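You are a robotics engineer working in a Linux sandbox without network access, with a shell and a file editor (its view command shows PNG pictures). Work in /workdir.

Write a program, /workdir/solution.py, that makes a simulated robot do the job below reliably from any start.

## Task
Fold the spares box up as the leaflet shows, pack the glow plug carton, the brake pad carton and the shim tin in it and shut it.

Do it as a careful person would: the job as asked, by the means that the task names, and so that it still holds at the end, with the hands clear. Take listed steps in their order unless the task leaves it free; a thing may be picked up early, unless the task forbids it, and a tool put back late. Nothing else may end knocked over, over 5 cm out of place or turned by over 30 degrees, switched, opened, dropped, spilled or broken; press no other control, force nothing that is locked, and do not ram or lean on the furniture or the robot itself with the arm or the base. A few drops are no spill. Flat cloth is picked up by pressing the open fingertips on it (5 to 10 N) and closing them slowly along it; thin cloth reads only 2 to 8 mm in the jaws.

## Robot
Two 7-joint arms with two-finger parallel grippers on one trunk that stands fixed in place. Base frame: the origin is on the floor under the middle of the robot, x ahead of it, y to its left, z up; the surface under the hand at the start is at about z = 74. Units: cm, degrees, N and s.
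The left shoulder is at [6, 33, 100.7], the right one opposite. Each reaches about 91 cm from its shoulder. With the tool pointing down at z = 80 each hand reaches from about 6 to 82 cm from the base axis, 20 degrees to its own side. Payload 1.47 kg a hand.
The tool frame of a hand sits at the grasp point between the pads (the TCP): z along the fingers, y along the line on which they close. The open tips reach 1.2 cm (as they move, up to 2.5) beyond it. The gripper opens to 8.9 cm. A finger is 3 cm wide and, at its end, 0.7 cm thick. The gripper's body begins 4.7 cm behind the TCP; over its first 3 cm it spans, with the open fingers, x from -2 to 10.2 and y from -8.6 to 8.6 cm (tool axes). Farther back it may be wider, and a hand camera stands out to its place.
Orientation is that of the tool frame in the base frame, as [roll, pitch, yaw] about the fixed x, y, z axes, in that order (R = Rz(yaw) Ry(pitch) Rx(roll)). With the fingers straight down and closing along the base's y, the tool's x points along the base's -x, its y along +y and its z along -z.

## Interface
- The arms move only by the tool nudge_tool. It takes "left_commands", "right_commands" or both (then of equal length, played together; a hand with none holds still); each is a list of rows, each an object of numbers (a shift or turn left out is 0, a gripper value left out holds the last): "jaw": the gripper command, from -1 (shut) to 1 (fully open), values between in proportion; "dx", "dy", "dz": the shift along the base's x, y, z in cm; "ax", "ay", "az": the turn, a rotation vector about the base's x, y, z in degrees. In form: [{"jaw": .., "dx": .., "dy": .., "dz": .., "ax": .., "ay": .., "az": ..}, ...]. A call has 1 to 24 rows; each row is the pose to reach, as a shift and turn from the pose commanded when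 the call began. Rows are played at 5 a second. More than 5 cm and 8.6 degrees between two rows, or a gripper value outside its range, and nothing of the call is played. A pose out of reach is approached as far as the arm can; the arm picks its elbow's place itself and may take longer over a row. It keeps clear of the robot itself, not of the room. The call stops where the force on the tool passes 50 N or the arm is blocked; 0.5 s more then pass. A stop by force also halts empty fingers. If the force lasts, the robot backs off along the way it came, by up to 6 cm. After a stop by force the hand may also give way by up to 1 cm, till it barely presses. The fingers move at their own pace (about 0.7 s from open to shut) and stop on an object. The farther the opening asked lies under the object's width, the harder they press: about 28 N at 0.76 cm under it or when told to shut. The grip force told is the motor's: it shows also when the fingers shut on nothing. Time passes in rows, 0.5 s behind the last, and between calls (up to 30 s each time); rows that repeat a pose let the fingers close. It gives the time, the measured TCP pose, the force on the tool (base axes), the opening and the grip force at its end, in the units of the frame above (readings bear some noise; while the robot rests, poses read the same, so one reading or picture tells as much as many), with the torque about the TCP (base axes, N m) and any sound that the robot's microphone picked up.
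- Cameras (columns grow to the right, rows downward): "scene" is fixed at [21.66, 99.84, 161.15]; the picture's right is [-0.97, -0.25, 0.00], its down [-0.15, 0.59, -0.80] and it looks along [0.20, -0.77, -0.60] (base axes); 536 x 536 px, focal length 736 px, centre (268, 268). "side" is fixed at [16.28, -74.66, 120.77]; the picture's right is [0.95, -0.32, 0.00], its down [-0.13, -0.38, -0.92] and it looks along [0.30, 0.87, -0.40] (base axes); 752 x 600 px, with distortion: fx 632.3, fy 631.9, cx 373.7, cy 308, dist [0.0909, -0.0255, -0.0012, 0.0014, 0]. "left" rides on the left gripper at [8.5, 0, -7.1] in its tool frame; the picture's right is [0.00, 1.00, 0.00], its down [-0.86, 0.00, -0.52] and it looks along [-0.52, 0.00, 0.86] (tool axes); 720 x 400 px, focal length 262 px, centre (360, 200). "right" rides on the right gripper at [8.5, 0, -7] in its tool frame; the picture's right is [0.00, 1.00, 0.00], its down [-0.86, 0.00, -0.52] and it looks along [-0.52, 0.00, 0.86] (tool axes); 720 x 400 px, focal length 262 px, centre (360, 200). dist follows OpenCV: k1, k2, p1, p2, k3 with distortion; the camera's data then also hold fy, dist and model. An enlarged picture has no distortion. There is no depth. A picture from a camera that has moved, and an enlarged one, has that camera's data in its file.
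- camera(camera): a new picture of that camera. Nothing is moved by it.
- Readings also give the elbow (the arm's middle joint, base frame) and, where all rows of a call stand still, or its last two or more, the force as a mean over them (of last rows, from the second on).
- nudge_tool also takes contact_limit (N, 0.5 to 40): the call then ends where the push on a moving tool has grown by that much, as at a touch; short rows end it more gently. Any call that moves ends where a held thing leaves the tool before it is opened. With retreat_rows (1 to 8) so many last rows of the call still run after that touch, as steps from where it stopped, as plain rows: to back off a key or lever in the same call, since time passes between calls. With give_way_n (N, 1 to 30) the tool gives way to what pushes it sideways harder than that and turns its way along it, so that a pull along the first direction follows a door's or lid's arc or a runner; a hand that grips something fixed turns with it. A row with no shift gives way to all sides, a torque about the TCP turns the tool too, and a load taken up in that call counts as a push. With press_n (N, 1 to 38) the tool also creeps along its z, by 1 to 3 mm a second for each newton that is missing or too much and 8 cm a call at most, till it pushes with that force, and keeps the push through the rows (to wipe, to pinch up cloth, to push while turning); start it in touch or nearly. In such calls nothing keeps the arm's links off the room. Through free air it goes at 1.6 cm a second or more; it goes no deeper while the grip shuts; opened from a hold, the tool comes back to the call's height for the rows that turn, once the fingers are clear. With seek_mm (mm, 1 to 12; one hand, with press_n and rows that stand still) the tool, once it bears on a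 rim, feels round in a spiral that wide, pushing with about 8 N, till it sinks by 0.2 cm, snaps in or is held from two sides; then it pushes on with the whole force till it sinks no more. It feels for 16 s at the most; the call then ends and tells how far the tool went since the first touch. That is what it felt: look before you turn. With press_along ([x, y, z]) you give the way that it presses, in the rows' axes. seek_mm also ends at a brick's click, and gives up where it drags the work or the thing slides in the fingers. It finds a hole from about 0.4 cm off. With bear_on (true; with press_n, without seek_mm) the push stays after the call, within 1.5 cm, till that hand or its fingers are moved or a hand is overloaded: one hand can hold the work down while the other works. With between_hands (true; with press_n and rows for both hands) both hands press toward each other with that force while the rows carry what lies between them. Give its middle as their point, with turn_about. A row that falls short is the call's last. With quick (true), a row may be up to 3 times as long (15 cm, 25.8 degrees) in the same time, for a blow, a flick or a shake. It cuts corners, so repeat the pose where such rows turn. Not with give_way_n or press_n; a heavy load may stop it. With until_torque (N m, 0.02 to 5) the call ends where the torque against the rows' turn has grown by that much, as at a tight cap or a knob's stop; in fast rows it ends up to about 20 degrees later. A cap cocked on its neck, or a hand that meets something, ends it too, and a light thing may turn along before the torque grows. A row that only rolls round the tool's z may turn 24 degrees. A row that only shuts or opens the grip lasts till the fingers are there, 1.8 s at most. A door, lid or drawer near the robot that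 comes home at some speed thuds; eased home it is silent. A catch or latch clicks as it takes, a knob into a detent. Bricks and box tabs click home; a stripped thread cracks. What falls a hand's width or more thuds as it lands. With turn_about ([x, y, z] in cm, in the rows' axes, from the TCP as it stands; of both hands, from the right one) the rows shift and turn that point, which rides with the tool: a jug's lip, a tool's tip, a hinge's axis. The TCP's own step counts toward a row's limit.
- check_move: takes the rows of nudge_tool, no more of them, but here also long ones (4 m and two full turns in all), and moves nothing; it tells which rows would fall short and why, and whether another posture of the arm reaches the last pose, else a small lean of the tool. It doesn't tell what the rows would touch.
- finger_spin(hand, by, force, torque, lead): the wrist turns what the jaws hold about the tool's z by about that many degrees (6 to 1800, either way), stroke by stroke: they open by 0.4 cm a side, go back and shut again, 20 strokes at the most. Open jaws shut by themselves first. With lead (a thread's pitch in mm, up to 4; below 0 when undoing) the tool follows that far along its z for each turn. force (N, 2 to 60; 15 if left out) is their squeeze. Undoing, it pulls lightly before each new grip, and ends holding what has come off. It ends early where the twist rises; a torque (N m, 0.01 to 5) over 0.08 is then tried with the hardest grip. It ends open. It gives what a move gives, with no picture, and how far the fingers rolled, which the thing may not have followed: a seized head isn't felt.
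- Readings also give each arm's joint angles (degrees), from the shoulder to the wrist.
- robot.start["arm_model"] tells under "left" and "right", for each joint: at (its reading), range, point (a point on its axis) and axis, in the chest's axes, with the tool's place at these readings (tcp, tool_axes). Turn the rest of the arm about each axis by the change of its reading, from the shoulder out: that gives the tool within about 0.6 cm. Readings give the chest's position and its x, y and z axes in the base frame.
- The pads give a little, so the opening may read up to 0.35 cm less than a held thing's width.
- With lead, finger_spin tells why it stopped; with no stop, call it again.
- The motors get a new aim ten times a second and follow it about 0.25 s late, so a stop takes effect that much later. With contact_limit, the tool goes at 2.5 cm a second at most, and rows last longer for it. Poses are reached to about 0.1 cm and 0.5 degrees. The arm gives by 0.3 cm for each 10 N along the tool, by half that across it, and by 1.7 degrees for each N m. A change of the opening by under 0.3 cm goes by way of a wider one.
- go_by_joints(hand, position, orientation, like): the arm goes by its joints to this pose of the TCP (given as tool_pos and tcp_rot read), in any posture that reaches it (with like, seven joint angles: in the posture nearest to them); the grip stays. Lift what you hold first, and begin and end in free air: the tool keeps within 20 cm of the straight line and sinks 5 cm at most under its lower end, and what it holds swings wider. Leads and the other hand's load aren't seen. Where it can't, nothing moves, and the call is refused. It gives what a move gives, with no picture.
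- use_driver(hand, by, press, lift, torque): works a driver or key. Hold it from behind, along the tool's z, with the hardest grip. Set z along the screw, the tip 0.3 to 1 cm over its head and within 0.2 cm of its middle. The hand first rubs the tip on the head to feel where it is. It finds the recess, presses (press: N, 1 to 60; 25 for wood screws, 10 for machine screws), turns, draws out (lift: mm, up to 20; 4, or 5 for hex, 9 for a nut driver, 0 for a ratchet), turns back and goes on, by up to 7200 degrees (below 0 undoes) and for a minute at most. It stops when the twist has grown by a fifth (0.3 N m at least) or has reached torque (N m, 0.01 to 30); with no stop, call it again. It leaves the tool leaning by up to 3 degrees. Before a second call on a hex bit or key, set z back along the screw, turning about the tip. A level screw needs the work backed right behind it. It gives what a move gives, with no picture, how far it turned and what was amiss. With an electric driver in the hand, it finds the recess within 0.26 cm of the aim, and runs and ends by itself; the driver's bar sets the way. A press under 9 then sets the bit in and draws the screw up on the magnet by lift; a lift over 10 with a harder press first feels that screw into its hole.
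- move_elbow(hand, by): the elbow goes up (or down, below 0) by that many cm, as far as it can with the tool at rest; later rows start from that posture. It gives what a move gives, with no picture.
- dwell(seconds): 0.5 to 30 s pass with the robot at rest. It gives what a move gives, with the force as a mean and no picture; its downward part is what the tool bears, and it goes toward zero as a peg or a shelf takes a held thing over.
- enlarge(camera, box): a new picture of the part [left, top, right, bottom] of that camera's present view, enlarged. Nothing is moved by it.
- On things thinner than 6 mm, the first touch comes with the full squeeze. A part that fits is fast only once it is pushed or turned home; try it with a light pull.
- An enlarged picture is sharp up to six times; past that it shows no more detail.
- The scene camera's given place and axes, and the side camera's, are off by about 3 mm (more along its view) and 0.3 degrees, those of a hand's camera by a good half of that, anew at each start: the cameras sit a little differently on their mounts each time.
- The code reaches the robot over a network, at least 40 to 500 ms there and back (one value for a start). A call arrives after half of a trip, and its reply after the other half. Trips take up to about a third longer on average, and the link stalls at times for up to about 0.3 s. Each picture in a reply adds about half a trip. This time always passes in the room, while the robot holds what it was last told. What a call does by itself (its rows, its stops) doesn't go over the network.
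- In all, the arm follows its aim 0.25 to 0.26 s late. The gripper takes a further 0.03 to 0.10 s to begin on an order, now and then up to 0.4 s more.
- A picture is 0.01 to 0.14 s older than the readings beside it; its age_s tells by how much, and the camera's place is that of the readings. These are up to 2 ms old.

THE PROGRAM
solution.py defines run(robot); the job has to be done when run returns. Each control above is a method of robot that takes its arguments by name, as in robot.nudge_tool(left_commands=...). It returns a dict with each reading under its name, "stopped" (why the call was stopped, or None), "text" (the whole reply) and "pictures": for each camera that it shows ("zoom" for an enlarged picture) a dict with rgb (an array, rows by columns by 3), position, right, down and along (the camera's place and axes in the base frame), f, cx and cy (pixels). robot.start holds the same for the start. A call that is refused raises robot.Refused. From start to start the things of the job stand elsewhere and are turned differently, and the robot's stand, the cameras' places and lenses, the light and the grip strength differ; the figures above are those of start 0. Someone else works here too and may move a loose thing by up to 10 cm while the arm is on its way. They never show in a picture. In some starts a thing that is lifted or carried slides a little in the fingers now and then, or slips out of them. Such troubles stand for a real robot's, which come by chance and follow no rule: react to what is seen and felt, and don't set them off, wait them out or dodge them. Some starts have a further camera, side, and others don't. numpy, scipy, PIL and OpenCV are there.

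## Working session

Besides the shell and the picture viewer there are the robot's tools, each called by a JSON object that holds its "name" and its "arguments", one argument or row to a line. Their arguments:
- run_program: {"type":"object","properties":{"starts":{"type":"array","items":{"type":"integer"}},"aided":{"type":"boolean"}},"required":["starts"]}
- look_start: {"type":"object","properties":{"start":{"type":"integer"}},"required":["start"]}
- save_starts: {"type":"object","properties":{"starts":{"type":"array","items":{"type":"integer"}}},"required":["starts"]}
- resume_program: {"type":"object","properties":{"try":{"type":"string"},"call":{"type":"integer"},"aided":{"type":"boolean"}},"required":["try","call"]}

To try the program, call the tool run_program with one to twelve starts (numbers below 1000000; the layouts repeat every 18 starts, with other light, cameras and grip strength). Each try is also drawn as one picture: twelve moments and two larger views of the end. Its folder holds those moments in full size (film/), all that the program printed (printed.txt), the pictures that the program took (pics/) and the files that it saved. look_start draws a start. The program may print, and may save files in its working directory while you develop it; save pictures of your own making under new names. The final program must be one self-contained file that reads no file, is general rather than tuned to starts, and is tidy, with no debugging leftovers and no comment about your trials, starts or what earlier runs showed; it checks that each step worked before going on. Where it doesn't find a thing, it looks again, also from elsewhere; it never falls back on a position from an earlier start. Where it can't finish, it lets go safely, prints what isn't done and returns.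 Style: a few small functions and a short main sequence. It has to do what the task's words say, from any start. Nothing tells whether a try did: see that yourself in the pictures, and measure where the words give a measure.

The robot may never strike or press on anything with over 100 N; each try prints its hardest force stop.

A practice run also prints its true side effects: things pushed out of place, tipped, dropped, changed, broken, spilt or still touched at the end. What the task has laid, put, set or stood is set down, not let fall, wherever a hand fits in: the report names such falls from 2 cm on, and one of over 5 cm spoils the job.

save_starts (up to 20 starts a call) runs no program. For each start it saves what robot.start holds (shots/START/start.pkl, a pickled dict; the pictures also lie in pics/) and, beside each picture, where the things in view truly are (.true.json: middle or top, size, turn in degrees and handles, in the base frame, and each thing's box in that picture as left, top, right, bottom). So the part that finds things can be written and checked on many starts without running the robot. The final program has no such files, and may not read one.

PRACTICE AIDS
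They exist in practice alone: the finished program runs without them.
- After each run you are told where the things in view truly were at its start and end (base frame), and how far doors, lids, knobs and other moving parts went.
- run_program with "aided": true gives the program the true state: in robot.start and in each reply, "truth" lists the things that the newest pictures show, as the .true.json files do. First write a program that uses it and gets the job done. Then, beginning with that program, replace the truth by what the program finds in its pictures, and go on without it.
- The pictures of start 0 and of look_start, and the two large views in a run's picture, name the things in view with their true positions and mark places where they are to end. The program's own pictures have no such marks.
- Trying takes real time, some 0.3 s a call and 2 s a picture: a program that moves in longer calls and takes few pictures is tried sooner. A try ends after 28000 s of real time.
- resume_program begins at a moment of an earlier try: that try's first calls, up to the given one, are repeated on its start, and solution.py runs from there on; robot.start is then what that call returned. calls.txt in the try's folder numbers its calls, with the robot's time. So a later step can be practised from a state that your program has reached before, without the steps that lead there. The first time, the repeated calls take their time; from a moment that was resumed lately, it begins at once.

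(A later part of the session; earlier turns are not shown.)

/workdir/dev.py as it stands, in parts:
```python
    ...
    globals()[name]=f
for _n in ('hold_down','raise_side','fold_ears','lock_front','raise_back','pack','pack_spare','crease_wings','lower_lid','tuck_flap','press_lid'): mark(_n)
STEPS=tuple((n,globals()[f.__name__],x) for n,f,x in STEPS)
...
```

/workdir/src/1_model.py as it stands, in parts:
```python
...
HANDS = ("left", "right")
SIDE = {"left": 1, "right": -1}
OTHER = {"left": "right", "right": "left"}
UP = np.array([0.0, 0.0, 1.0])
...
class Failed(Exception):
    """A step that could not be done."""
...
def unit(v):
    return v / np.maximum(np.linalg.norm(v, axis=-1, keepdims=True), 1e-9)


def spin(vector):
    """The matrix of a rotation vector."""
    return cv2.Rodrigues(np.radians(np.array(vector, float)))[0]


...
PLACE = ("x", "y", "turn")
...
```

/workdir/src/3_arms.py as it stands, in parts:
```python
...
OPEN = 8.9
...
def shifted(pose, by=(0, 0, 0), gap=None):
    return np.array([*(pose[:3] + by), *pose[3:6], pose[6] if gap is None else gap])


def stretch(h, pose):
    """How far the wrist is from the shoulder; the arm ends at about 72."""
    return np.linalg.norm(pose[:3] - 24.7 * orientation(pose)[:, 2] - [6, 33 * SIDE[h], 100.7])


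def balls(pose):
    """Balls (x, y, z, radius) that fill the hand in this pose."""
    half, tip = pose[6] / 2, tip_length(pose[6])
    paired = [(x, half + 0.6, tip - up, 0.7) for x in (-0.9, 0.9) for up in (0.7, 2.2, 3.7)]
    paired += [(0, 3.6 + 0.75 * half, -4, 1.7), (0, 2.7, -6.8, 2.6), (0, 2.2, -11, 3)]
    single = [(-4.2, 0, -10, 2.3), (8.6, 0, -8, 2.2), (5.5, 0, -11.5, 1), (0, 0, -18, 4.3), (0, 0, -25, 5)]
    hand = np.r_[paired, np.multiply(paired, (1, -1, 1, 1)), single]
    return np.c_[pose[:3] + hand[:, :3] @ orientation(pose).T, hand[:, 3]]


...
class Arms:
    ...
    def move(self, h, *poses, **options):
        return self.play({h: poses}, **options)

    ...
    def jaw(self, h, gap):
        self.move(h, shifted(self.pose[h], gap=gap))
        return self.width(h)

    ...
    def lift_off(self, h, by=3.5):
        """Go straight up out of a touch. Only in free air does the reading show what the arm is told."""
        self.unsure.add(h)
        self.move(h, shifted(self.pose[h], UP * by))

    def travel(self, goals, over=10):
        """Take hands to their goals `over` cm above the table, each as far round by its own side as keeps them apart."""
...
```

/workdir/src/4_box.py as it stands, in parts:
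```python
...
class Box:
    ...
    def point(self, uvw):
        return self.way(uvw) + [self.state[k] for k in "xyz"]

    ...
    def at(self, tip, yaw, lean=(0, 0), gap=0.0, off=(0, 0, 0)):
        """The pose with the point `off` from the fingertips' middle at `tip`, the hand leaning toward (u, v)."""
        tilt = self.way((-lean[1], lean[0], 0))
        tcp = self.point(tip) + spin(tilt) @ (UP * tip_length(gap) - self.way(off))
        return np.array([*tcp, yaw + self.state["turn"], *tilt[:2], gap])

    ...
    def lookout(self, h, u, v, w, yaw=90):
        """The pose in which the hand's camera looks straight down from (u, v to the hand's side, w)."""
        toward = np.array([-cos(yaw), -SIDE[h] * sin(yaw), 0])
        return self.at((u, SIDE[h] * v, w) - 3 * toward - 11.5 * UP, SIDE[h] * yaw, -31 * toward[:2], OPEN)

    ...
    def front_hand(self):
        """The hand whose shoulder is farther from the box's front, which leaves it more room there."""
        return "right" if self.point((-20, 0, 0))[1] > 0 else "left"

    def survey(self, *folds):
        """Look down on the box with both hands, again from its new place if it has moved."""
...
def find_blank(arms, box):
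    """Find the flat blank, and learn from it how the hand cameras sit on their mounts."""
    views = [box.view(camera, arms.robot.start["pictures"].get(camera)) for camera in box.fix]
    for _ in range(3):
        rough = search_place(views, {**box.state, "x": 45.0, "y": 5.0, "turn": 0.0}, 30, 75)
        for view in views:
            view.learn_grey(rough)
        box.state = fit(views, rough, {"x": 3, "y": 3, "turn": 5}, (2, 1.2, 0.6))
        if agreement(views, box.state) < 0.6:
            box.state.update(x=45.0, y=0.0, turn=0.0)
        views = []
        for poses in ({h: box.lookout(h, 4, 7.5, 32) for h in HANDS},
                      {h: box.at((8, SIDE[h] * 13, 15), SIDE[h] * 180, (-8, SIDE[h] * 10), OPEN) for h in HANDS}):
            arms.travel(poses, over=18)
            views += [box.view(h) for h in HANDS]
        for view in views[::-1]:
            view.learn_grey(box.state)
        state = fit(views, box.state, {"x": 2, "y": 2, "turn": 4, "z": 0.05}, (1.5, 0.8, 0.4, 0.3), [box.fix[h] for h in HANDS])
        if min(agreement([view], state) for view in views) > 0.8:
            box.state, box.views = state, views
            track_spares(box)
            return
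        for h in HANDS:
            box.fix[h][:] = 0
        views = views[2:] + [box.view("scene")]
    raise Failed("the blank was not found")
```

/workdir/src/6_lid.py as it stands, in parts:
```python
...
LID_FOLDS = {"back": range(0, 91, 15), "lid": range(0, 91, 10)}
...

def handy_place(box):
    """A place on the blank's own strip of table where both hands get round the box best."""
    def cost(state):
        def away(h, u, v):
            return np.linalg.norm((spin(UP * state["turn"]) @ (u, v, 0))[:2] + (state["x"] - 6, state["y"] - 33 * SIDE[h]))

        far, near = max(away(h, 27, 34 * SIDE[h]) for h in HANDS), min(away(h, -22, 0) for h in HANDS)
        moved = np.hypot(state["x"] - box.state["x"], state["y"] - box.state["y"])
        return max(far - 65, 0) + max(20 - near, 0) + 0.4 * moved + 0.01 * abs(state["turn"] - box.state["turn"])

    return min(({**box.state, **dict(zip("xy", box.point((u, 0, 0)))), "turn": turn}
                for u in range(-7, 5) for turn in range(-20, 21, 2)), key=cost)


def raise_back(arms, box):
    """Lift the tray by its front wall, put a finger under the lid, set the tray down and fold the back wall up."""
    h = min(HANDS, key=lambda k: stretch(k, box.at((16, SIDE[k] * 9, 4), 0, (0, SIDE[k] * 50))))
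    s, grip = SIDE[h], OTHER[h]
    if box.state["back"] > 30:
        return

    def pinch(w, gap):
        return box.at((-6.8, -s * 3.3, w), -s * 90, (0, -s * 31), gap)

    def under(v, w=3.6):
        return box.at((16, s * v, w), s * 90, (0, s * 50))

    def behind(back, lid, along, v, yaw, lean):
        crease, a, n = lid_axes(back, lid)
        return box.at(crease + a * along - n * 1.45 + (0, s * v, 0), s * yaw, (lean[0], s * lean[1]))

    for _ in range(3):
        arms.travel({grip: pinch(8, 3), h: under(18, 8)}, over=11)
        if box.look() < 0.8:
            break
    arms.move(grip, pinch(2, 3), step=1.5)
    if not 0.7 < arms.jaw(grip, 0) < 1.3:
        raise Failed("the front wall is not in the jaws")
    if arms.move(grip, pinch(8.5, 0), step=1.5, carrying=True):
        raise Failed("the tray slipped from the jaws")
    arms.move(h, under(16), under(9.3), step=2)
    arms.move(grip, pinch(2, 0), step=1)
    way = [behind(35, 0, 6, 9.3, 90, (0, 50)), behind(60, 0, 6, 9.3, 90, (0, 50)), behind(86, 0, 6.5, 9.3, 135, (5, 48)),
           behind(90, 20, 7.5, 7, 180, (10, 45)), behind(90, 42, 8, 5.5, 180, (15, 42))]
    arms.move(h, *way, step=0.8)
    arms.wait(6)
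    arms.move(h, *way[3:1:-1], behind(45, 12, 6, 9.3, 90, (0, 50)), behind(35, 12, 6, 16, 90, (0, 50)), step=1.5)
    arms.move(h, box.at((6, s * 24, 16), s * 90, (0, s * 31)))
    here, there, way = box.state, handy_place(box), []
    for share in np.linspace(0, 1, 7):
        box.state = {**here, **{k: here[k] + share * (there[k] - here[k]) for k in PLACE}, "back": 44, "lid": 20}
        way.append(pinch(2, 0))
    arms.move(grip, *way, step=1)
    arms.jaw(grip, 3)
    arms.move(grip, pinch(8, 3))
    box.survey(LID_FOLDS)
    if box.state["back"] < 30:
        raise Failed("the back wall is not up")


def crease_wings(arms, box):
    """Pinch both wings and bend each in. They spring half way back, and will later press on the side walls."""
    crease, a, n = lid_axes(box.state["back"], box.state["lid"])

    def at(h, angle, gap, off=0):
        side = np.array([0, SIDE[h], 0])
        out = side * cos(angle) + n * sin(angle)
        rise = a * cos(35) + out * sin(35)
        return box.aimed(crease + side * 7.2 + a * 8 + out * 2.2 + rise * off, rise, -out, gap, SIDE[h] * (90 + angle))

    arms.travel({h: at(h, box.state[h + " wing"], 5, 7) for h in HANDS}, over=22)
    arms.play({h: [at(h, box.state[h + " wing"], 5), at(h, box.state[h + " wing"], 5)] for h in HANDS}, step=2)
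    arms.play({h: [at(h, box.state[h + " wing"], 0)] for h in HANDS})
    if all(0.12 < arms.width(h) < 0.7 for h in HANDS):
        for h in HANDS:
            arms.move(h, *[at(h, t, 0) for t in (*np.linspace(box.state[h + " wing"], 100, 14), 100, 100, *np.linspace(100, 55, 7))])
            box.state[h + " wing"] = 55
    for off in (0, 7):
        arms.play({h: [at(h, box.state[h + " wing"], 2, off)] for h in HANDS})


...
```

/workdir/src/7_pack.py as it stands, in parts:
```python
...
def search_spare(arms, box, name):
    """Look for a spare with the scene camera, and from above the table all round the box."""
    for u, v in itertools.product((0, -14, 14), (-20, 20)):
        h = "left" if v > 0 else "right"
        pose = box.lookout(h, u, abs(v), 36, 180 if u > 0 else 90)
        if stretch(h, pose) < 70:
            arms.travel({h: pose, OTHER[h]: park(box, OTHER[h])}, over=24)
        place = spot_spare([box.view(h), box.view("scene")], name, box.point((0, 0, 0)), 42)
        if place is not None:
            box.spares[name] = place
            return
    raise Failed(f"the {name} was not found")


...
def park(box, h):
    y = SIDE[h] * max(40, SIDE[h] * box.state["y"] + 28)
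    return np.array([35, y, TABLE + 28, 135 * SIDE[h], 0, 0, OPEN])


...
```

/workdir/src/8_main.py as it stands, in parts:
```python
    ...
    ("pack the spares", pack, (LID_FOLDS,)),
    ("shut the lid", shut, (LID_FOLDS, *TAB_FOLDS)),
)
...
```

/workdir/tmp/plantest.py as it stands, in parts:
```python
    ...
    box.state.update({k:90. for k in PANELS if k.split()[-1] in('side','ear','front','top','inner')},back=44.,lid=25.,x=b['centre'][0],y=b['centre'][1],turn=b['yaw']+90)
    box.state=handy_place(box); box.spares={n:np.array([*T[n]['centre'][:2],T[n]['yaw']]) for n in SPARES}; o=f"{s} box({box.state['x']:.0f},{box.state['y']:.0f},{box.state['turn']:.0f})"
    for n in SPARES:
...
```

```bash
cd /workdir && cat > tmp/ed.py <<'EOF'
def sub(path, old, new):
    path='/workdir/'+path
    s=open(path).read(); assert old in s, (path, old[:60]); open(path,'w').write(s.replace(old,new,1))
def between(path, a, b, new):
    path='/workdir/'+path
    s=open(path).read(); i=s.index(a); j=s.index(b,i) if b else len(s); open(path,'w').write(s[:i]+new+s[j:])
EOF
python3 - <<'EOF'
exec(open('/workdir/tmp/ed.py').read())
between('src/6_lid.py','def handy_place','def raise_back','')
between('src/6_lid.py','    here, there, way = box.state','    arms.jaw(grip, 3)','')
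sub('src/6_lid.py','''    arms.move(grip, pinch(8, 3))
''','''    arms.move(grip, pinch(8, 3))
    box.state.update(back=44, lid=25)
''')
sub('src/6_lid.py','def crease_wings','''def handy_place(box):
    """A place on the blank's own strip of table where both hands get round the box best."""
    def cost(state):
        def away(h, u, v):
            return np.linalg.norm((spin(UP * state["turn"]) @ (u, v, 0))[:2] + (state["x"] - 6, state["y"] - 33 * SIDE[h]))

        far, near = max(away(h, 27, 34 * SIDE[h]) for h in HANDS), min(away(h, -22, 0) for h in HANDS)
        moved = np.hypot(state["x"] - box.state["x"], state["y"] - box.state["y"])
        return max(far - 65, 0) + max(20 - near, 0) + 0.4 * moved + 0.01 * abs(state["turn"] - box.state["turn"])

    return min(({**box.state, **dict(zip("xy", box.point((u, 0, 0)))), "turn": turn}
                for u in range(-7, 5) for turn in range(-20, 21, 2)), key=cost)


def bring_round(arms, box):
    """Slide the box by its front wall to where both hands can work on the lid."""
    here, there, h = box.state, handy_place(box), box.front_hand()
    if np.hypot(there["x"] - here["x"], there["y"] - here["y"]) < 2.5 and abs(there["turn"] - here["turn"]) < 7:
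        return
    arms.travel({h: box.at((-6.8, 0, 7), SIDE[h] * 90, gap=3), OTHER[h]: park(box, OTHER[h])}, over=22)
    pinch_front_wall(arms, h, box.at((-6.8, 0, 2.5), SIDE[h] * 90, gap=3))
    way = []
    for share in np.linspace(0, 1, 7):
        box.state = {**here, **{k: here[k] + share * (there[k] - here[k]) for k in PLACE}}
        way.append(box.at((-6.8, 0, 2.5), SIDE[h] * 90))
    arms.move(h, *way, step=1)
    arms.jaw(h, 3)
    arms.lift_off(h, 5)
    box.survey(LID_FOLDS)


def crease_wings''')
sub('src/6_lid.py','''    arms.move(grip, pinch(2, 3), step=1.5)
    if not 0.7 < arms.jaw(grip, 0) < 1.3:
        raise Failed("the front wall is not in the jaws")
''','''    pinch_front_wall(arms, grip, pinch(2, 3))
''')
sub('src/6_lid.py','def raise_back','''def pinch_front_wall(arms, h, pose):
    if arms.move(h, pose, contact_limit=8, step=0.5) or not 0.7 < arms.jaw(h, 0) < 1.3:
        raise Failed("the front wall is not in the jaws")


def raise_back''')
sub('src/8_main.py','''    ("shut the lid"''','''    ("bring the box round", bring_round, (LID_FOLDS,)),
    ("shut the lid"''')
sub('src/3_arms.py','def balls(pose):','''def in_reach(h, pose):
    """The pose, drawn toward the shoulder as far as the arm needs."""
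    return shifted(pose, unit(np.array([6 - pose[0], 33 * SIDE[h] - pose[1], 0])) * 1.1 * max(stretch(h, pose) - 68, 0))


def balls(pose):''')
sub('src/4_box.py','''        return self.at((u, SIDE[h] * v, w) - 3 * toward - 11.5 * UP, SIDE[h] * yaw, -31 * toward[:2], OPEN)''',
'''        return in_reach(h, self.at((u, SIDE[h] * v, w) - 3 * toward - 11.5 * UP, SIDE[h] * yaw, -31 * toward[:2], OPEN))''')
sub('src/4_box.py','''{h: box.at((8, SIDE[h] * 13, 15), SIDE[h] * 180, (-8, SIDE[h] * 10), OPEN) for h in HANDS}''','''{h: in_reach(h, box.at((8, SIDE[h] * 13, 15), SIDE[h] * 180, (-8, SIDE[h] * 10), OPEN)) for h in HANDS}''')
sub('src/7_pack.py','''        pose = box.lookout(h, u, abs(v), 36, 180 if u > 0 else 90)
        if stretch(h, pose) < 70:
            arms.travel({h: pose, OTHER[h]: park(box, OTHER[h])}, over=24)
''','''        arms.travel({h: box.lookout(h, u, abs(v), 36, 180 if u > 0 else 90), OTHER[h]: park(box, OTHER[h])}, over=24)
''')
sub('dev.py',"'pack_spare','crease_wings'","'pack_spare','bring_round','crease_wings'")
sub('tmp/plantest.py','box.state=handy_place(box); ','')
EOF
./build.sh dev; python3 tmp/plantest.py | grep -v "c0 n. c0.*c0 n. c0.*c0 n. c0"
```

```text
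3 box(45,-7,8) | gl uv[-6. 20.] k0 y163 l0 c0 n3 c0 [-1.5 -4. ] | br uv[12. 17.] k0 y35 l16 c1 n5 c0 [-1.3  4. ] | sh uv[ -7. -21.] k0 y-105 l0 c0 n3 c0 [ 3.2 -0. ] 0.7s
```

{"name": "run_program", "arguments": {
  "starts": [0,1,8,10,13,17],
  "aided": true
}}

```text
start 0: the program ran to its end; ended at 289 s after 161 calls; force stops 1, the hardest at 50 N; side effects: none; picture: runs/047_start0/film.png
truly, at the start (base frame, cm): spares box middle [42.0, -3.0, 74.1], turned -86.0 degrees; glow plug carton middle [30.9, 18.3, 74.9], turned -6.0 degrees; spares box inside top [42.2, -3.0, 74.3], turned -86.0 degrees; brake pad carton middle [39.6, 17.0, 74.9], turned -138.0 degrees; shim tin middle [38.9, -19.8, 74.9], turned -121.0 degrees; spares box right side middle [42.7, -12.8, 74.1], turned to 0.0 degrees (shut 90.0, open 0.0); spares box right back ear middle [52.0, -12.1, 74.1], turned to 0.0 degrees (shut 90.0, open 0.0); spares box right front ear middle [33.2, -13.4, 74.1], turned to -0.0 degrees (shut 90.0, open 0.0); spares box back wall middle [51.3, -2.4, 74.1], turned to -0.0 degrees (shut 90.0, open 0.0); spares box front wall middle [32.7, -3.7, 74.1], turned to -0.0 degrees (shut 90.0, open 0.0); spares box wall top middle [30.3, -3.8, 74.1], turned to -0.0 degrees (shut 90.0, open 0.0); spares box right lid wing middle [61.0, -10.5, 74.1], turned to 0.0 degrees (shut 90.0, open 0.0); spares box inner wall middle [27.8, -4.0, 74.1], turned to 0.0 degrees (shut 90.0, open 0.0); spares box lid middle [60.1, -1.8, 74.1], turned to 0.0 degrees (shut 90.0, open 0.0); spares box left side middle [41.4, 6.8, 74.1], turned to 0.0 degrees (shut 90.0, open 0.0); spares box left back ear middle [50.6, 7.4, 74.1], turned to 0.0 degrees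 (shut 90.0, open 0.0)
truly, at the end (base frame, cm): spares box middle [41.4, -5.0, 74.1], turned -85.0 degrees; glow plug carton middle [30.9, 18.3, 74.9], turned -6.0 degrees; spares box inside top [41.5, -5.0, 74.3], turned -85.0 degrees; brake pad carton middle [39.6, 17.0, 74.9], turned -138.0 degrees; shim tin middle [38.9, -19.8, 74.9], turned -121.0 degrees; sealed bearing middle [56.5, -42.0, 74.4], turned -90.0 degrees; sealed bearing middle [56.5, -48.0, 74.4], turned -90.0 degrees; spares box right side middle [42.0, -12.8, 76.3], turned to 86.7 degrees (shut 90.0, open 0.0); sealed bearing middle [62.5, -42.0, 74.4], turned -90.0 degrees; spares box right front ear middle [35.0, -10.6, 76.4], turned to 89.3 degrees (shut 90.0, open 0.0); sealed bearing middle [62.5, -48.0, 74.4], turned -90.0 degrees; spares box right back ear middle [48.6, -9.8, 76.4], turned to 90.7 degrees (shut 90.0, open 0.0); input shaft middle [71.0, -40.5, 78.3], turned -90.0 degrees; spares box front wall middle [32.1, -5.8, 74.2], turned to 0.4 degrees (shut 90.0, open 0.0); spares box wall top middle [29.6, -6.0, 74.2], turned to -0.4 degrees (shut 90.0, open 0.0); geared output shaft middle [71.0, -47.5, 77.3], turned -90.0 degrees
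truly, parts that move: spares box right side turns from 90 (shut) to 0 (open) degrees: 0 at the start, 0 to 146.2 on the way, 86.7 at the end; spares box right back ear turns from 90 (shut) to 0 (open) degrees: 0 at the start, -27.9 to 163.7 on the way, 90.7 at the end; spares box right front ear turns from 90 (shut) to 0 (open) degrees: -0 at the start, -27.9 to 162 on the way, 89.3 at the end; spares box back wall turns from 90 (shut) to 0 (open) degrees: -0 at the start, -0 to 0.5 on the way, 0 at the end; spares box front wall turns from 90 (shut) to 0 (open) degrees: -0 at the start, -0 to 0.8 on the way, 0.4 at the end; spares box wall top turns from 90 (shut) to 0 (open) degrees: -0 at the start, -0.4 to -0 on the way, -0.4 at the end; spares box right lid wing turns from 90 (shut) to 0 (open) degrees: 0 at the start, 0 to 0.1 on the way, 0.1 at the end; spares box inner wall turns from 90 (shut) to 0 (open) degrees: 0 at the start, 0 to 1.2 on the way, 1 at the end
Mishap: stopped in row 12 (left hand): the force on the tool passed its limit at 50 N (the readings are from after the stop); the commanded pose is now the measured one
Mishap: the left ears do not stay in
Mishap: the box is not where it was
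Mishap: the box is not where it was
Not done: fold the tray, raise the back wall, pack the spares, bring the box round, shut the lid
END real 446s LS=88 LF=1 LB=2 RS=87 RF=90 RB=91

start 1: the program ran to its end; ended at 281 s after 129 calls; force stops 0; side effects: none; picture: runs/047_start1/film.png
truly, at the start (base frame, cm): spares box middle [35.6, 21.8, 74.1], turned -121.0 degrees; glow plug carton middle [38.7, -4.2, 74.9], turned -165.0 degrees; spares box inside top [35.7, 21.7, 74.3], turned -121.0 degrees; brake pad carton middle [53.1, 30.3, 74.9], turned -140.0 degrees; shim tin middle [38.2, -12.8, 74.9], turned 45.0 degrees; spares box right lid wing middle [46.7, 4.7, 74.1], turned to 0.0 degrees (shut 90.0, open 0.0); spares box left side middle [40.7, 30.2, 74.1], turned to 0.0 degrees (shut 90.0, open 0.0); spares box left front ear middle [32.5, 35.2, 74.1], turned to -0.0 degrees (shut 90.0, open 0.0); spares box right back ear middle [38.3, 8.7, 74.1], turned to 0.0 degrees (shut 90.0, open 0.0); spares box lid flap middle [58.1, 8.0, 74.1], turned to 0.0 degrees (shut 90.0, open 0.0); spares box lid middle [51.0, 12.4, 74.1], turned to 0.0 degrees (shut 90.0, open 0.0); spares box left back ear middle [48.6, 25.4, 74.1], turned to 0.0 degrees (shut 90.0, open 0.0); spares box front wall middle [27.6, 26.7, 74.1], turned to -0.0 degrees (shut 90.0, open 0.0); spares box wall top middle [25.5, 28.0, 74.1], turned to 0.0 degrees (shut 90.0, open 0.0); spares box back wall middle [43.5, 17.0, 74.1], turned to -0.0 degrees (shut 90.0, open 0.0); spares box inner wall middle [23.4, 29.3, 74.1], turned to 0.0 degrees (shut 90.0, open 0.0)
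truly, at the end (base frame, cm): spares box middle [35.6, 22.1, 74.1], turned -119.0 degrees; glow plug carton middle [38.7, -4.2, 74.9], turned -165.0 degrees; spares box inside top [35.8, 22.0, 74.3], turned -119.0 degrees; brake pad carton middle [53.1, 30.3, 74.9], turned -140.0 degrees; shim tin middle [38.2, -12.8, 74.9], turned 45.0 degrees; spares box inner wall middle [23.4, 28.8, 75.4], turned to 4.9 degrees (shut 90.0, open 0.0); spares box left side middle [39.4, 29.0, 76.3], turned to 86.1 degrees (shut 90.0, open 0.0); spares box left back ear middle [44.2, 23.5, 76.4], turned to 90.3 degrees (shut 90.0, open 0.0); spares box wall top middle [25.3, 27.8, 74.3], turned to 23.3 degrees (shut 90.0, open 0.0); spares box front wall middle [27.5, 26.6, 74.2], turned to 0.1 degrees (shut 90.0, open 0.0); spares box right front ear middle [27.3, 20.8, 76.6], turned to 92.3 degrees (shut 90.0, open 0.0); spares box left front ear middle [32.1, 29.8, 76.5], turned to 90.7 degrees (shut 90.0, open 0.0); spares box back wall middle [43.8, 17.6, 74.2], turned to 0.1 degrees (shut 90.0, open 0.0); spares box right back ear middle [38.8, 14.1, 76.6], turned to 95.2 degrees (shut 90.0, open 0.0); spares box left lid wing middle [56.0, 21.0, 74.2], turned to 0.2 degrees (shut 90.0, open 0.0); spares box right side middle [31.8, 15.2, 76.3], turned to 83.5 degrees (shut 90.0, open 0.0)
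truly, parts that move: spares box right lid wing turns from 90 (shut) to 0 (open) degrees: 0 at the start, 0 to 0.1 on the way, 0 at the end; spares box left side turns from 90 (shut) to 0 (open) degrees: 0 at the start, 0 to 144.5 on the way, 86.1 at the end; spares box left front ear turns from 90 (shut) to 0 (open) degrees: -0 at the start, -23.8 to 162.2 on the way, 90.7 at the end; spares box right back ear turns from 90 (shut) to 0 (open) degrees: 0 at the start, -23.2 to 169.1 on the way, 95.2 at the end; spares box lid flap turns from 90 (shut) to 0 (open) degrees: 0 at the start, 0 to 0 on the way, 0 at the end; spares box lid turns from 90 (shut) to 0 (open) degrees: 0 at the start, -0.4 to 0.1 on the way, -0.4 at the end; spares box left back ear turns from 90 (shut) to 0 (open) degrees: 0 at the start, -23.8 to 161.7 on the way, 90.3 at the end; spares box front wall turns from 90 (shut) to 0 (open) degrees: -0 at the start, -0.1 to 0.1 on the way, 0.1 at the end
Mishap: a place is out of reach
Mishap: a place is out of reach
Mishap: a place is out of reach
Mishap: a place is out of reach
Mishap: a place is out of reach
Mishap: a place is out of reach
Mishap: a place is out of reach
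Mishap: a place is out of reach
Not done: fold the tray, raise the back wall, pack the spares, bring the box round, shut the lid
END real 391s RS=84 RF=92 RB=95 LS=86 LF=91 LB=90 WT=23 IW=5

start 8: the program ran to its end; ended at 462 s after 216 calls; force stops 4, the hardest at 53 N; side effects: none; picture: runs/047_start8/film.png
truly, at the start (base frame, cm): spares box middle [43.7, -0.2, 74.1], turned -122.0 degrees; glow plug carton middle [36.6, 19.8, 74.9], turned -143.0 degrees; spares box inside top [43.8, -0.3, 74.3], turned -122.0 degrees; brake pad carton middle [53.0, 16.1, 74.9], turned 157.0 degrees; shim tin middle [32.6, -19.6, 74.9], turned 176.0 degrees; spares box right back ear middle [46.4, -13.4, 74.1], turned to 0.0 degrees (shut 90.0, open 0.0); spares box right side middle [38.5, -8.6, 74.1], turned to 0.0 degrees (shut 90.0, open 0.0); spares box right lid wing middle [54.7, -17.4, 74.1], turned to 0.0 degrees (shut 90.0, open 0.0); spares box back wall middle [51.6, -5.1, 74.1], turned to -0.0 degrees (shut 90.0, open 0.0); spares box left front ear middle [40.7, 13.1, 74.1], turned to -0.0 degrees (shut 90.0, open 0.0); spares box lid middle [59.1, -9.8, 74.1], turned to 0.0 degrees (shut 90.0, open 0.0); spares box right front ear middle [30.4, -3.6, 74.1], turned to -0.0 degrees (shut 90.0, open 0.0); spares box left side middle [48.9, 8.1, 74.1], turned to 0.0 degrees (shut 90.0, open 0.0); spares box wall top middle [33.6, 6.0, 74.1], turned to -0.0 degrees (shut 90.0, open 0.0); spares box inner wall middle [31.6, 7.3, 74.1], turned to 0.0 degrees (shut 90.0, open 0.0); spares box front wall middle [35.8, 4.7, 74.1], turned to -0.0 degrees (shut 90.0, open 0.0)
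truly, at the end (base frame, cm): spares box middle [43.7, -7.1, 74.2], turned -126.0 degrees; glow plug carton middle [36.6, 19.8, 74.9], turned -143.0 degrees; spares box inside top [43.9, -7.2, 74.3], turned -126.0 degrees; brake pad carton middle [53.0, 16.1, 74.9], turned 157.0 degrees; shim tin middle [32.6, -19.6, 74.9], turned 176.0 degrees; sealed bearing middle [51.5, -42.0, 74.4], turned -90.0 degrees; sealed bearing middle [51.5, -48.0, 74.4], turned -90.0 degrees; sealed bearing middle [57.5, -42.0, 74.4], turned -90.0 degrees; sealed bearing middle [57.5, -48.0, 74.4], turned -90.0 degrees; spares box right lid wing middle [53.4, -25.1, 74.2], turned to 0.3 degrees (shut 90.0, open 0.0); spares box right back ear middle [46.1, -15.5, 76.5], turned to 89.6 degrees (shut 90.0, open 0.0); spares box right side middle [39.1, -13.4, 76.3], turned to 85.1 degrees (shut 90.0, open 0.0); input shaft middle [66.0, -40.5, 78.3], turned -90.0 degrees; geared output shaft middle [66.0, -47.5, 77.3], turned -90.0 degrees; spares box right front ear middle [35.3, -7.3, 76.5], turned to 92.2 degrees (shut 90.0, open 0.0); spares box back wall middle [51.3, -12.6, 74.2], turned to -0.0 degrees (shut 90.0, open 0.0)
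truly, parts that move: spares box right back ear turns from 90 (shut) to 0 (open) degrees: 0 at the start, -21.3 to 164.2 on the way, 89.6 at the end; spares box right side turns from 90 (shut) to 0 (open) degrees: 0 at the start, 0 to 143.5 on the way, 85.1 at the end; spares box right lid wing turns from 90 (shut) to 0 (open) degrees: 0 at the start, 0 to 0.4 on the way, 0.3 at the end; spares box back wall turns from 90 (shut) to 0 (open) degrees: -0 at the start, -0 to 2.8 on the way, -0 at the end; spares box left front ear turns from 90 (shut) to 0 (open) degrees: -0 at the start, -25 to 67.5 on the way, 28.7 at the end; spares box lid turns from 90 (shut) to 0 (open) degrees: 0 at the start, -0.7 to 0.1 on the way, -0.2 at the end; spares box right front ear turns from 90 (shut) to 0 (open) degrees: -0 at the start, -21.3 to 166.4 on the way, 92.2 at the end; spares box left side turns from 90 (shut) to 0 (open) degrees: 0 at the start, 0 to 144.9 on the way, 61.5 at the end
Mishap: stopped in row 12 (right hand): the force on the tool passed its limit at 50 N (the readings are from after the stop); the commanded pose is now the measured one
Mishap: stopped in row 12 (right hand): the force on the tool passed its limit at 50 N (the readings are from after the stop); the commanded pose is now the measured one
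Mishap: stopped in row 17 (left hand): the force on the tool passed its limit at 53 N (the readings are from after the stop); the commanded pose is now the measured one
Mishap: stopped in row 17 (left hand): the force on the tool passed its limit at 51 N (the readings are from after the stop); the commanded pose is now the measured one
Not done: fold the tray, raise the back wall, pack the spares, bring the box round, shut the lid
END real 711s RS=85 RF=93 RB=90 LS=62 LF=29 LB=92 WT=1 IW=31 BW=0 FW=11

start 10: the program ran to its end; ended at 172 s after 95 calls; force stops 2, the hardest at 50 N; side effects: none; picture: runs/047_start10/film.png
truly, at the start (base frame, cm): spares box middle [56.0, -3.8, 74.1], turned -55.0 degrees; glow plug carton middle [38.5, 7.5, 74.9], turned 39.0 degrees; spares box inside top [56.2, -3.7, 74.3], turned -55.0 degrees; brake pad carton middle [57.1, 17.7, 74.9], turned 5.0 degrees; shim tin middle [63.3, -23.8, 74.9], turned -104.0 degrees; spares box inner wall middle [44.4, -12.1, 74.1], turned to 0.0 degrees (shut 90.0, open 0.0); spares box wall top middle [46.4, -10.7, 74.1], turned to -0.0 degrees (shut 90.0, open 0.0); spares box right front ear middle [53.9, -17.4, 74.1], turned to -0.0 degrees (shut 90.0, open 0.0); spares box front wall middle [48.4, -9.3, 74.1], turned to -0.0 degrees (shut 90.0, open 0.0); spares box left side middle [50.3, 4.2, 74.1], turned to 0.0 degrees (shut 90.0, open 0.0); spares box left back ear middle [57.9, 9.5, 74.1], turned to 0.0 degrees (shut 90.0, open 0.0); spares box left front ear middle [42.6, -1.4, 74.1], turned to -0.0 degrees (shut 90.0, open 0.0); spares box right side middle [61.7, -11.8, 74.1], turned to 0.0 degrees (shut 90.0, open 0.0); spares box left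 lid wing middle [65.9, 14.0, 74.1], turned to 0.0 degrees (shut 90.0, open 0.0); spares box back wall middle [63.6, 1.6, 74.1], turned to -0.0 degrees (shut 90.0, open 0.0)
truly, at the end (base frame, cm): spares box middle [56.2, -4.1, 74.1], turned -56.0 degrees; glow plug carton middle [38.5, 7.5, 74.9], turned 39.0 degrees; spares box inside top [56.3, -4.0, 74.3], turned -56.0 degrees; brake pad carton middle [57.1, 17.7, 74.9], turned 5.0 degrees; shim tin middle [63.3, -23.8, 74.9], turned -104.0 degrees; spares box right back ear middle [68.1, -5.1, 76.3], turned to 4.6 degrees (shut 90.0, open 0.0); spares box right side middle [60.6, -10.5, 76.3], turned to 86.3 degrees (shut 90.0, open 0.0); spares box left side middle [51.8, 2.3, 76.3], turned to 86.5 degrees (shut 90.0, open 0.0); spares box back wall middle [63.9, 1.2, 74.1], turned to 0.0 degrees (shut 90.0, open 0.0); spares box left back ear middle [59.1, 7.9, 76.3], turned to -11.5 degrees (shut 90.0, open 0.0); spares box right lid wing middle [76.3, -0.9, 74.2], turned to 0.0 degrees (shut 90.0, open 0.0); spares box left front ear middle [43.7, -2.6, 76.3], turned to -11.6 degrees (shut 90.0, open 0.0); spares box lid middle [71.1, 6.2, 74.2], turned to 0.0 degrees (shut 90.0, open 0.0); spares box right front ear middle [53.1, -16.3, 76.3], turned to -10.7 degrees (shut 90.0, open 0.0); spares box front wall middle [48.5, -9.4, 74.2], turned to 0.9 degrees (shut 90.0, open 0.0); spares box lid flap middle [78.0, 10.9, 74.2], turned to -0.0 degrees (shut 90.0, open 0.0)
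truly, parts that move: spares box inner wall turns from 90 (shut) to 0 (open) degrees: 0 at the start, 0 to 0 on the way, -0 at the end; spares box wall top turns from 90 (shut) to 0 (open) degrees: -0 at the start, -0 to -0 on the way, -0 at the end; spares box right front ear turns from 90 (shut) to 0 (open) degrees: -0 at the start, -25 to -0 on the way, -10.7 at the end; spares box front wall turns from 90 (shut) to 0 (open) degrees: -0 at the start, -0 to 0.9 on the way, 0.9 at the end; spares box left side turns from 90 (shut) to 0 (open) degrees: 0 at the start, 0 to 145.4 on the way, 86.5 at the end; spares box left back ear turns from 90 (shut) to 0 (open) degrees: 0 at the start, -26.3 to 0.1 on the way, -11.5 at the end; spares box left front ear turns from 90 (shut) to 0 (open) degrees: -0 at the start, -26.3 to -0 on the way, -11.6 at the end; spares box right side turns from 90 (shut) to 0 (open) degrees: 0 at the start, 0 to 144.9 on the way, 86.3 at the end
Mishap: stopped in row 12 (left hand): the force on the tool passed its limit at 50 N (the readings are from after the stop); the commanded pose is now the measured one
Mishap: a place is out of reach
Mishap: a place is out of reach
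Mishap: stopped in row 12 (left hand): the force on the tool passed its limit at 50 N (the readings are from after the stop); the commanded pose is now the measured one
Mishap: a place is out of reach
Mishap: a place is out of reach
Mishap: a place is out of reach
Mishap: a place is out of reach
Not done: fold the tray, raise the back wall, pack the spares, bring the box round, shut the lid
END real 260s LS=87 LF=-12 LB=-12 RS=86 RF=-11 RB=5

start 13: the program ran to its end; ended at 239 s after 131 calls; force stops 0; side effects: none; picture: runs/047_start13/film.png
truly, at the start (base frame, cm): spares box middle [45.2, -3.0, 74.1], turned -60.0 degrees; glow plug carton middle [41.8, 18.2, 74.9], turned -18.0 degrees; spares box inside top [45.3, -2.9, 74.3], turned -60.0 degrees; brake pad carton middle [56.2, 20.7, 74.9], turned 12.0 degrees; shim tin middle [44.5, -24.3, 74.9], turned 170.0 degrees; spares box left back ear middle [48.4, 10.1, 74.1], turned to 0.0 degrees (shut 90.0, open 0.0); spares box left lid wing middle [56.8, 13.8, 74.1], turned to 0.0 degrees (shut 90.0, open 0.0); spares box left side middle [40.3, 5.5, 74.1], turned to 0.0 degrees (shut 90.0, open 0.0); spares box right front ear middle [41.8, -16.3, 74.1], turned to -0.0 degrees (shut 90.0, open 0.0); spares box back wall middle [53.3, 1.6, 74.1], turned to -0.0 degrees (shut 90.0, open 0.0); spares box lid middle [60.9, 6.0, 74.1], turned to 0.0 degrees (shut 90.0, open 0.0); spares box right side middle [50.1, -11.5, 74.1], turned to 0.0 degrees (shut 90.0, open 0.0); spares box front wall middle [37.1, -7.7, 74.1], turned to -0.0 degrees (shut 90.0, open 0.0); spares box wall top middle [34.9, -8.9, 74.1], turned to -0.0 degrees (shut 90.0, open 0.0); spares box inner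 wall middle [32.8, -10.1, 74.1], turned to 0.0 degrees (shut 90.0, open 0.0); spares box left front ear middle [32.1, 0.7, 74.1], turned to -0.0 degrees (shut 90.0, open 0.0)
truly, at the end (base frame, cm): spares box middle [45.1, -5.9, 74.1], turned -60.0 degrees; glow plug carton middle [41.8, 18.2, 74.9], turned -18.0 degrees; spares box inside top [45.3, -5.8, 74.3], turned -60.0 degrees; brake pad carton middle [56.2, 20.7, 74.9], turned 12.0 degrees; shim tin middle [44.5, -24.3, 74.9], turned 170.0 degrees; spares box right front ear middle [41.8, -13.7, 76.4], turned to 90.7 degrees (shut 90.0, open 0.0); sealed bearing middle [61.5, -42.0, 74.4], turned -90.0 degrees; spares box inner wall middle [32.8, -13.1, 74.2], turned to 1.1 degrees (shut 90.0, open 0.0); sealed bearing middle [61.5, -48.0, 74.4], turned -90.0 degrees; spares box wall top middle [34.9, -11.8, 74.2], turned to -0.3 degrees (shut 90.0, open 0.0); spares box right side middle [49.1, -12.6, 76.3], turned to 86.9 degrees (shut 90.0, open 0.0); spares box front wall middle [37.1, -10.6, 74.2], turned to 0.2 degrees (shut 90.0, open 0.0); sealed bearing middle [67.5, -42.0, 74.4], turned -90.0 degrees; sealed bearing middle [67.5, -48.0, 74.4], turned -90.0 degrees; spares box left front ear middle [33.1, -4.1, 76.3], turned to 3.6 degrees (shut 90.0, open 0.0)
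truly, parts that move: spares box left back ear turns from 90 (shut) to 0 (open) degrees: 0 at the start, -24.7 to 0.4 on the way, -0.3 at the end; spares box left lid wing turns from 90 (shut) to 0 (open) degrees: 0 at the start, 0 to 0 on the way, 0 at the end; spares box left side turns from 90 (shut) to 0 (open) degrees: 0 at the start, 0 to 144.8 on the way, 86.2 at the end; spares box right front ear turns from 90 (shut) to 0 (open) degrees: -0 at the start, -27.9 to 163.3 on the way, 90.7 at the end; spares box back wall turns from 90 (shut) to 0 (open) degrees: -0 at the start, -0 to 0.8 on the way, 0 at the end; spares box lid turns from 90 (shut) to 0 (open) degrees: 0 at the start, -0.1 to 0 on the way, -0 at the end; spares box right side turns from 90 (shut) to 0 (open) degrees: 0 at the start, 0 to 146.4 on the way, 86.9 at the end; spares box front wall turns from 90 (shut) to 0 (open) degrees: -0 at the start, -0 to 1.2 on the way, 0.2 at the end
Mishap: a place is out of reach
Mishap: a place is out of reach
Mishap: a place is out of reach
Mishap: a place is out of reach
Not done: fold the tray, raise the back wall, pack the spares, bring the box round, shut the lid
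END real 337s LS=86 LF=4 LB=0 RS=87 RF=91 RB=89

start 17: the program ran to its end; ended at 278 s after 154 calls; force stops 0; side effects: none; picture: runs/047_start17/film.png
truly, at the start (base frame, cm): spares box middle [53.9, -4.4, 74.1], turned -43.0 degrees; glow plug carton middle [39.6, 10.8, 74.9], turned 172.0 degrees; spares box inside top [54.0, -4.2, 74.3], turned -43.0 degrees; brake pad carton middle [45.8, 17.5, 74.9], turned 50.0 degrees; shim tin middle [79.5, -11.9, 74.9], turned 71.0 degrees; spares box right front ear middle [54.6, -18.0, 74.1], turned to -0.0 degrees (shut 90.0, open 0.0); spares box right side middle [61.1, -11.1, 74.1], turned to 0.0 degrees (shut 90.0, open 0.0); spares box inner wall middle [44.2, -14.8, 74.1], turned to 0.0 degrees (shut 90.0, open 0.0); spares box wall top middle [45.8, -13.0, 74.1], turned to -0.0 degrees (shut 90.0, open 0.0); spares box left lid wing middle [60.0, 15.1, 74.1], turned to 0.0 degrees (shut 90.0, open 0.0); spares box front wall middle [47.5, -11.2, 74.1], turned to -0.0 degrees (shut 90.0, open 0.0); spares box left back ear middle [53.1, 9.1, 74.1], turned to 0.0 degrees (shut 90.0, open 0.0); spares box left side middle [46.7, 2.3, 74.1], turned to 0.0 degrees (shut 90.0, open 0.0); spares box right back ear middle [67.4, -4.3, 74.1], turned to 0.0 degrees (shut 90.0, open 0.0); spares box lid middle [66.3, 8.9, 74.1], turned to 0.0 degrees (shut 90.0, open 0.0); spares box back wall middle [60.3, 2.5, 74.1], turned to -0.0 degrees (shut 90.0, open 0.0)
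truly, at the end (base frame, cm): spares box middle [55.1, -7.8, 74.1], turned -44.0 degrees; glow plug carton middle [39.6, 10.8, 74.9], turned 172.0 degrees; spares box inside top [55.2, -7.7, 74.3], turned -44.0 degrees; brake pad carton middle [45.8, 17.5, 74.9], turned 50.0 degrees; shim tin middle [79.5, -11.9, 74.9], turned 71.0 degrees; spares box inner wall middle [45.1, -18.1, 74.2], turned to 1.0 degrees (shut 90.0, open 0.0); spares box wall top middle [46.8, -16.3, 74.2], turned to 0.3 degrees (shut 90.0, open 0.0); spares box right front ear middle [54.0, -16.3, 76.5], turned to 91.2 degrees (shut 90.0, open 0.0); spares box front wall middle [48.6, -14.5, 74.2], turned to 0.3 degrees (shut 90.0, open 0.0); spares box left front ear middle [42.5, -8.8, 76.3], turned to -12.7 degrees (shut 90.0, open 0.0); spares box right side middle [60.7, -13.3, 76.3], turned to 85.2 degrees (shut 90.0, open 0.0)
truly, parts that move: spares box right front ear turns from 90 (shut) to 0 (open) degrees: -0 at the start, -27.9 to 165.4 on the way, 91.2 at the end; spares box right side turns from 90 (shut) to 0 (open) degrees: 0 at the start, 0 to 146.3 on the way, 85.2 at the end; spares box inner wall turns from 90 (shut) to 0 (open) degrees: 0 at the start, 0 to 1.3 on the way, 1 at the end; spares box wall top turns from 90 (shut) to 0 (open) degrees: -0 at the start, -0.2 to 0.3 on the way, 0.3 at the end; spares box left lid wing turns from 90 (shut) to 0 (open) degrees: 0 at the start, 0 to 0.3 on the way, 0.2 at the end; spares box front wall turns from 90 (shut) to 0 (open) degrees: -0 at the start, -0 to 1 on the way, 0.3 at the end; spares box left back ear turns from 90 (shut) to 0 (open) degrees: 0 at the start, -27.9 to 0.1 on the way, -12.6 at the end; spares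 box left side turns from 90 (shut) to 0 (open) degrees: 0 at the start, 0 to 146 on the way, 86.7 at the end
Mishap: the box is not where it was
Mishap: the box is not where it was
Mishap: the box is not where it was
Mishap: the box is not where it was
Not done: fold the tray, raise the back wall, pack the spares, bring the box round, shut the lid
END real 417s LS=87 LF=-13 LB=-13 RS=85 RF=92 RB=93
```

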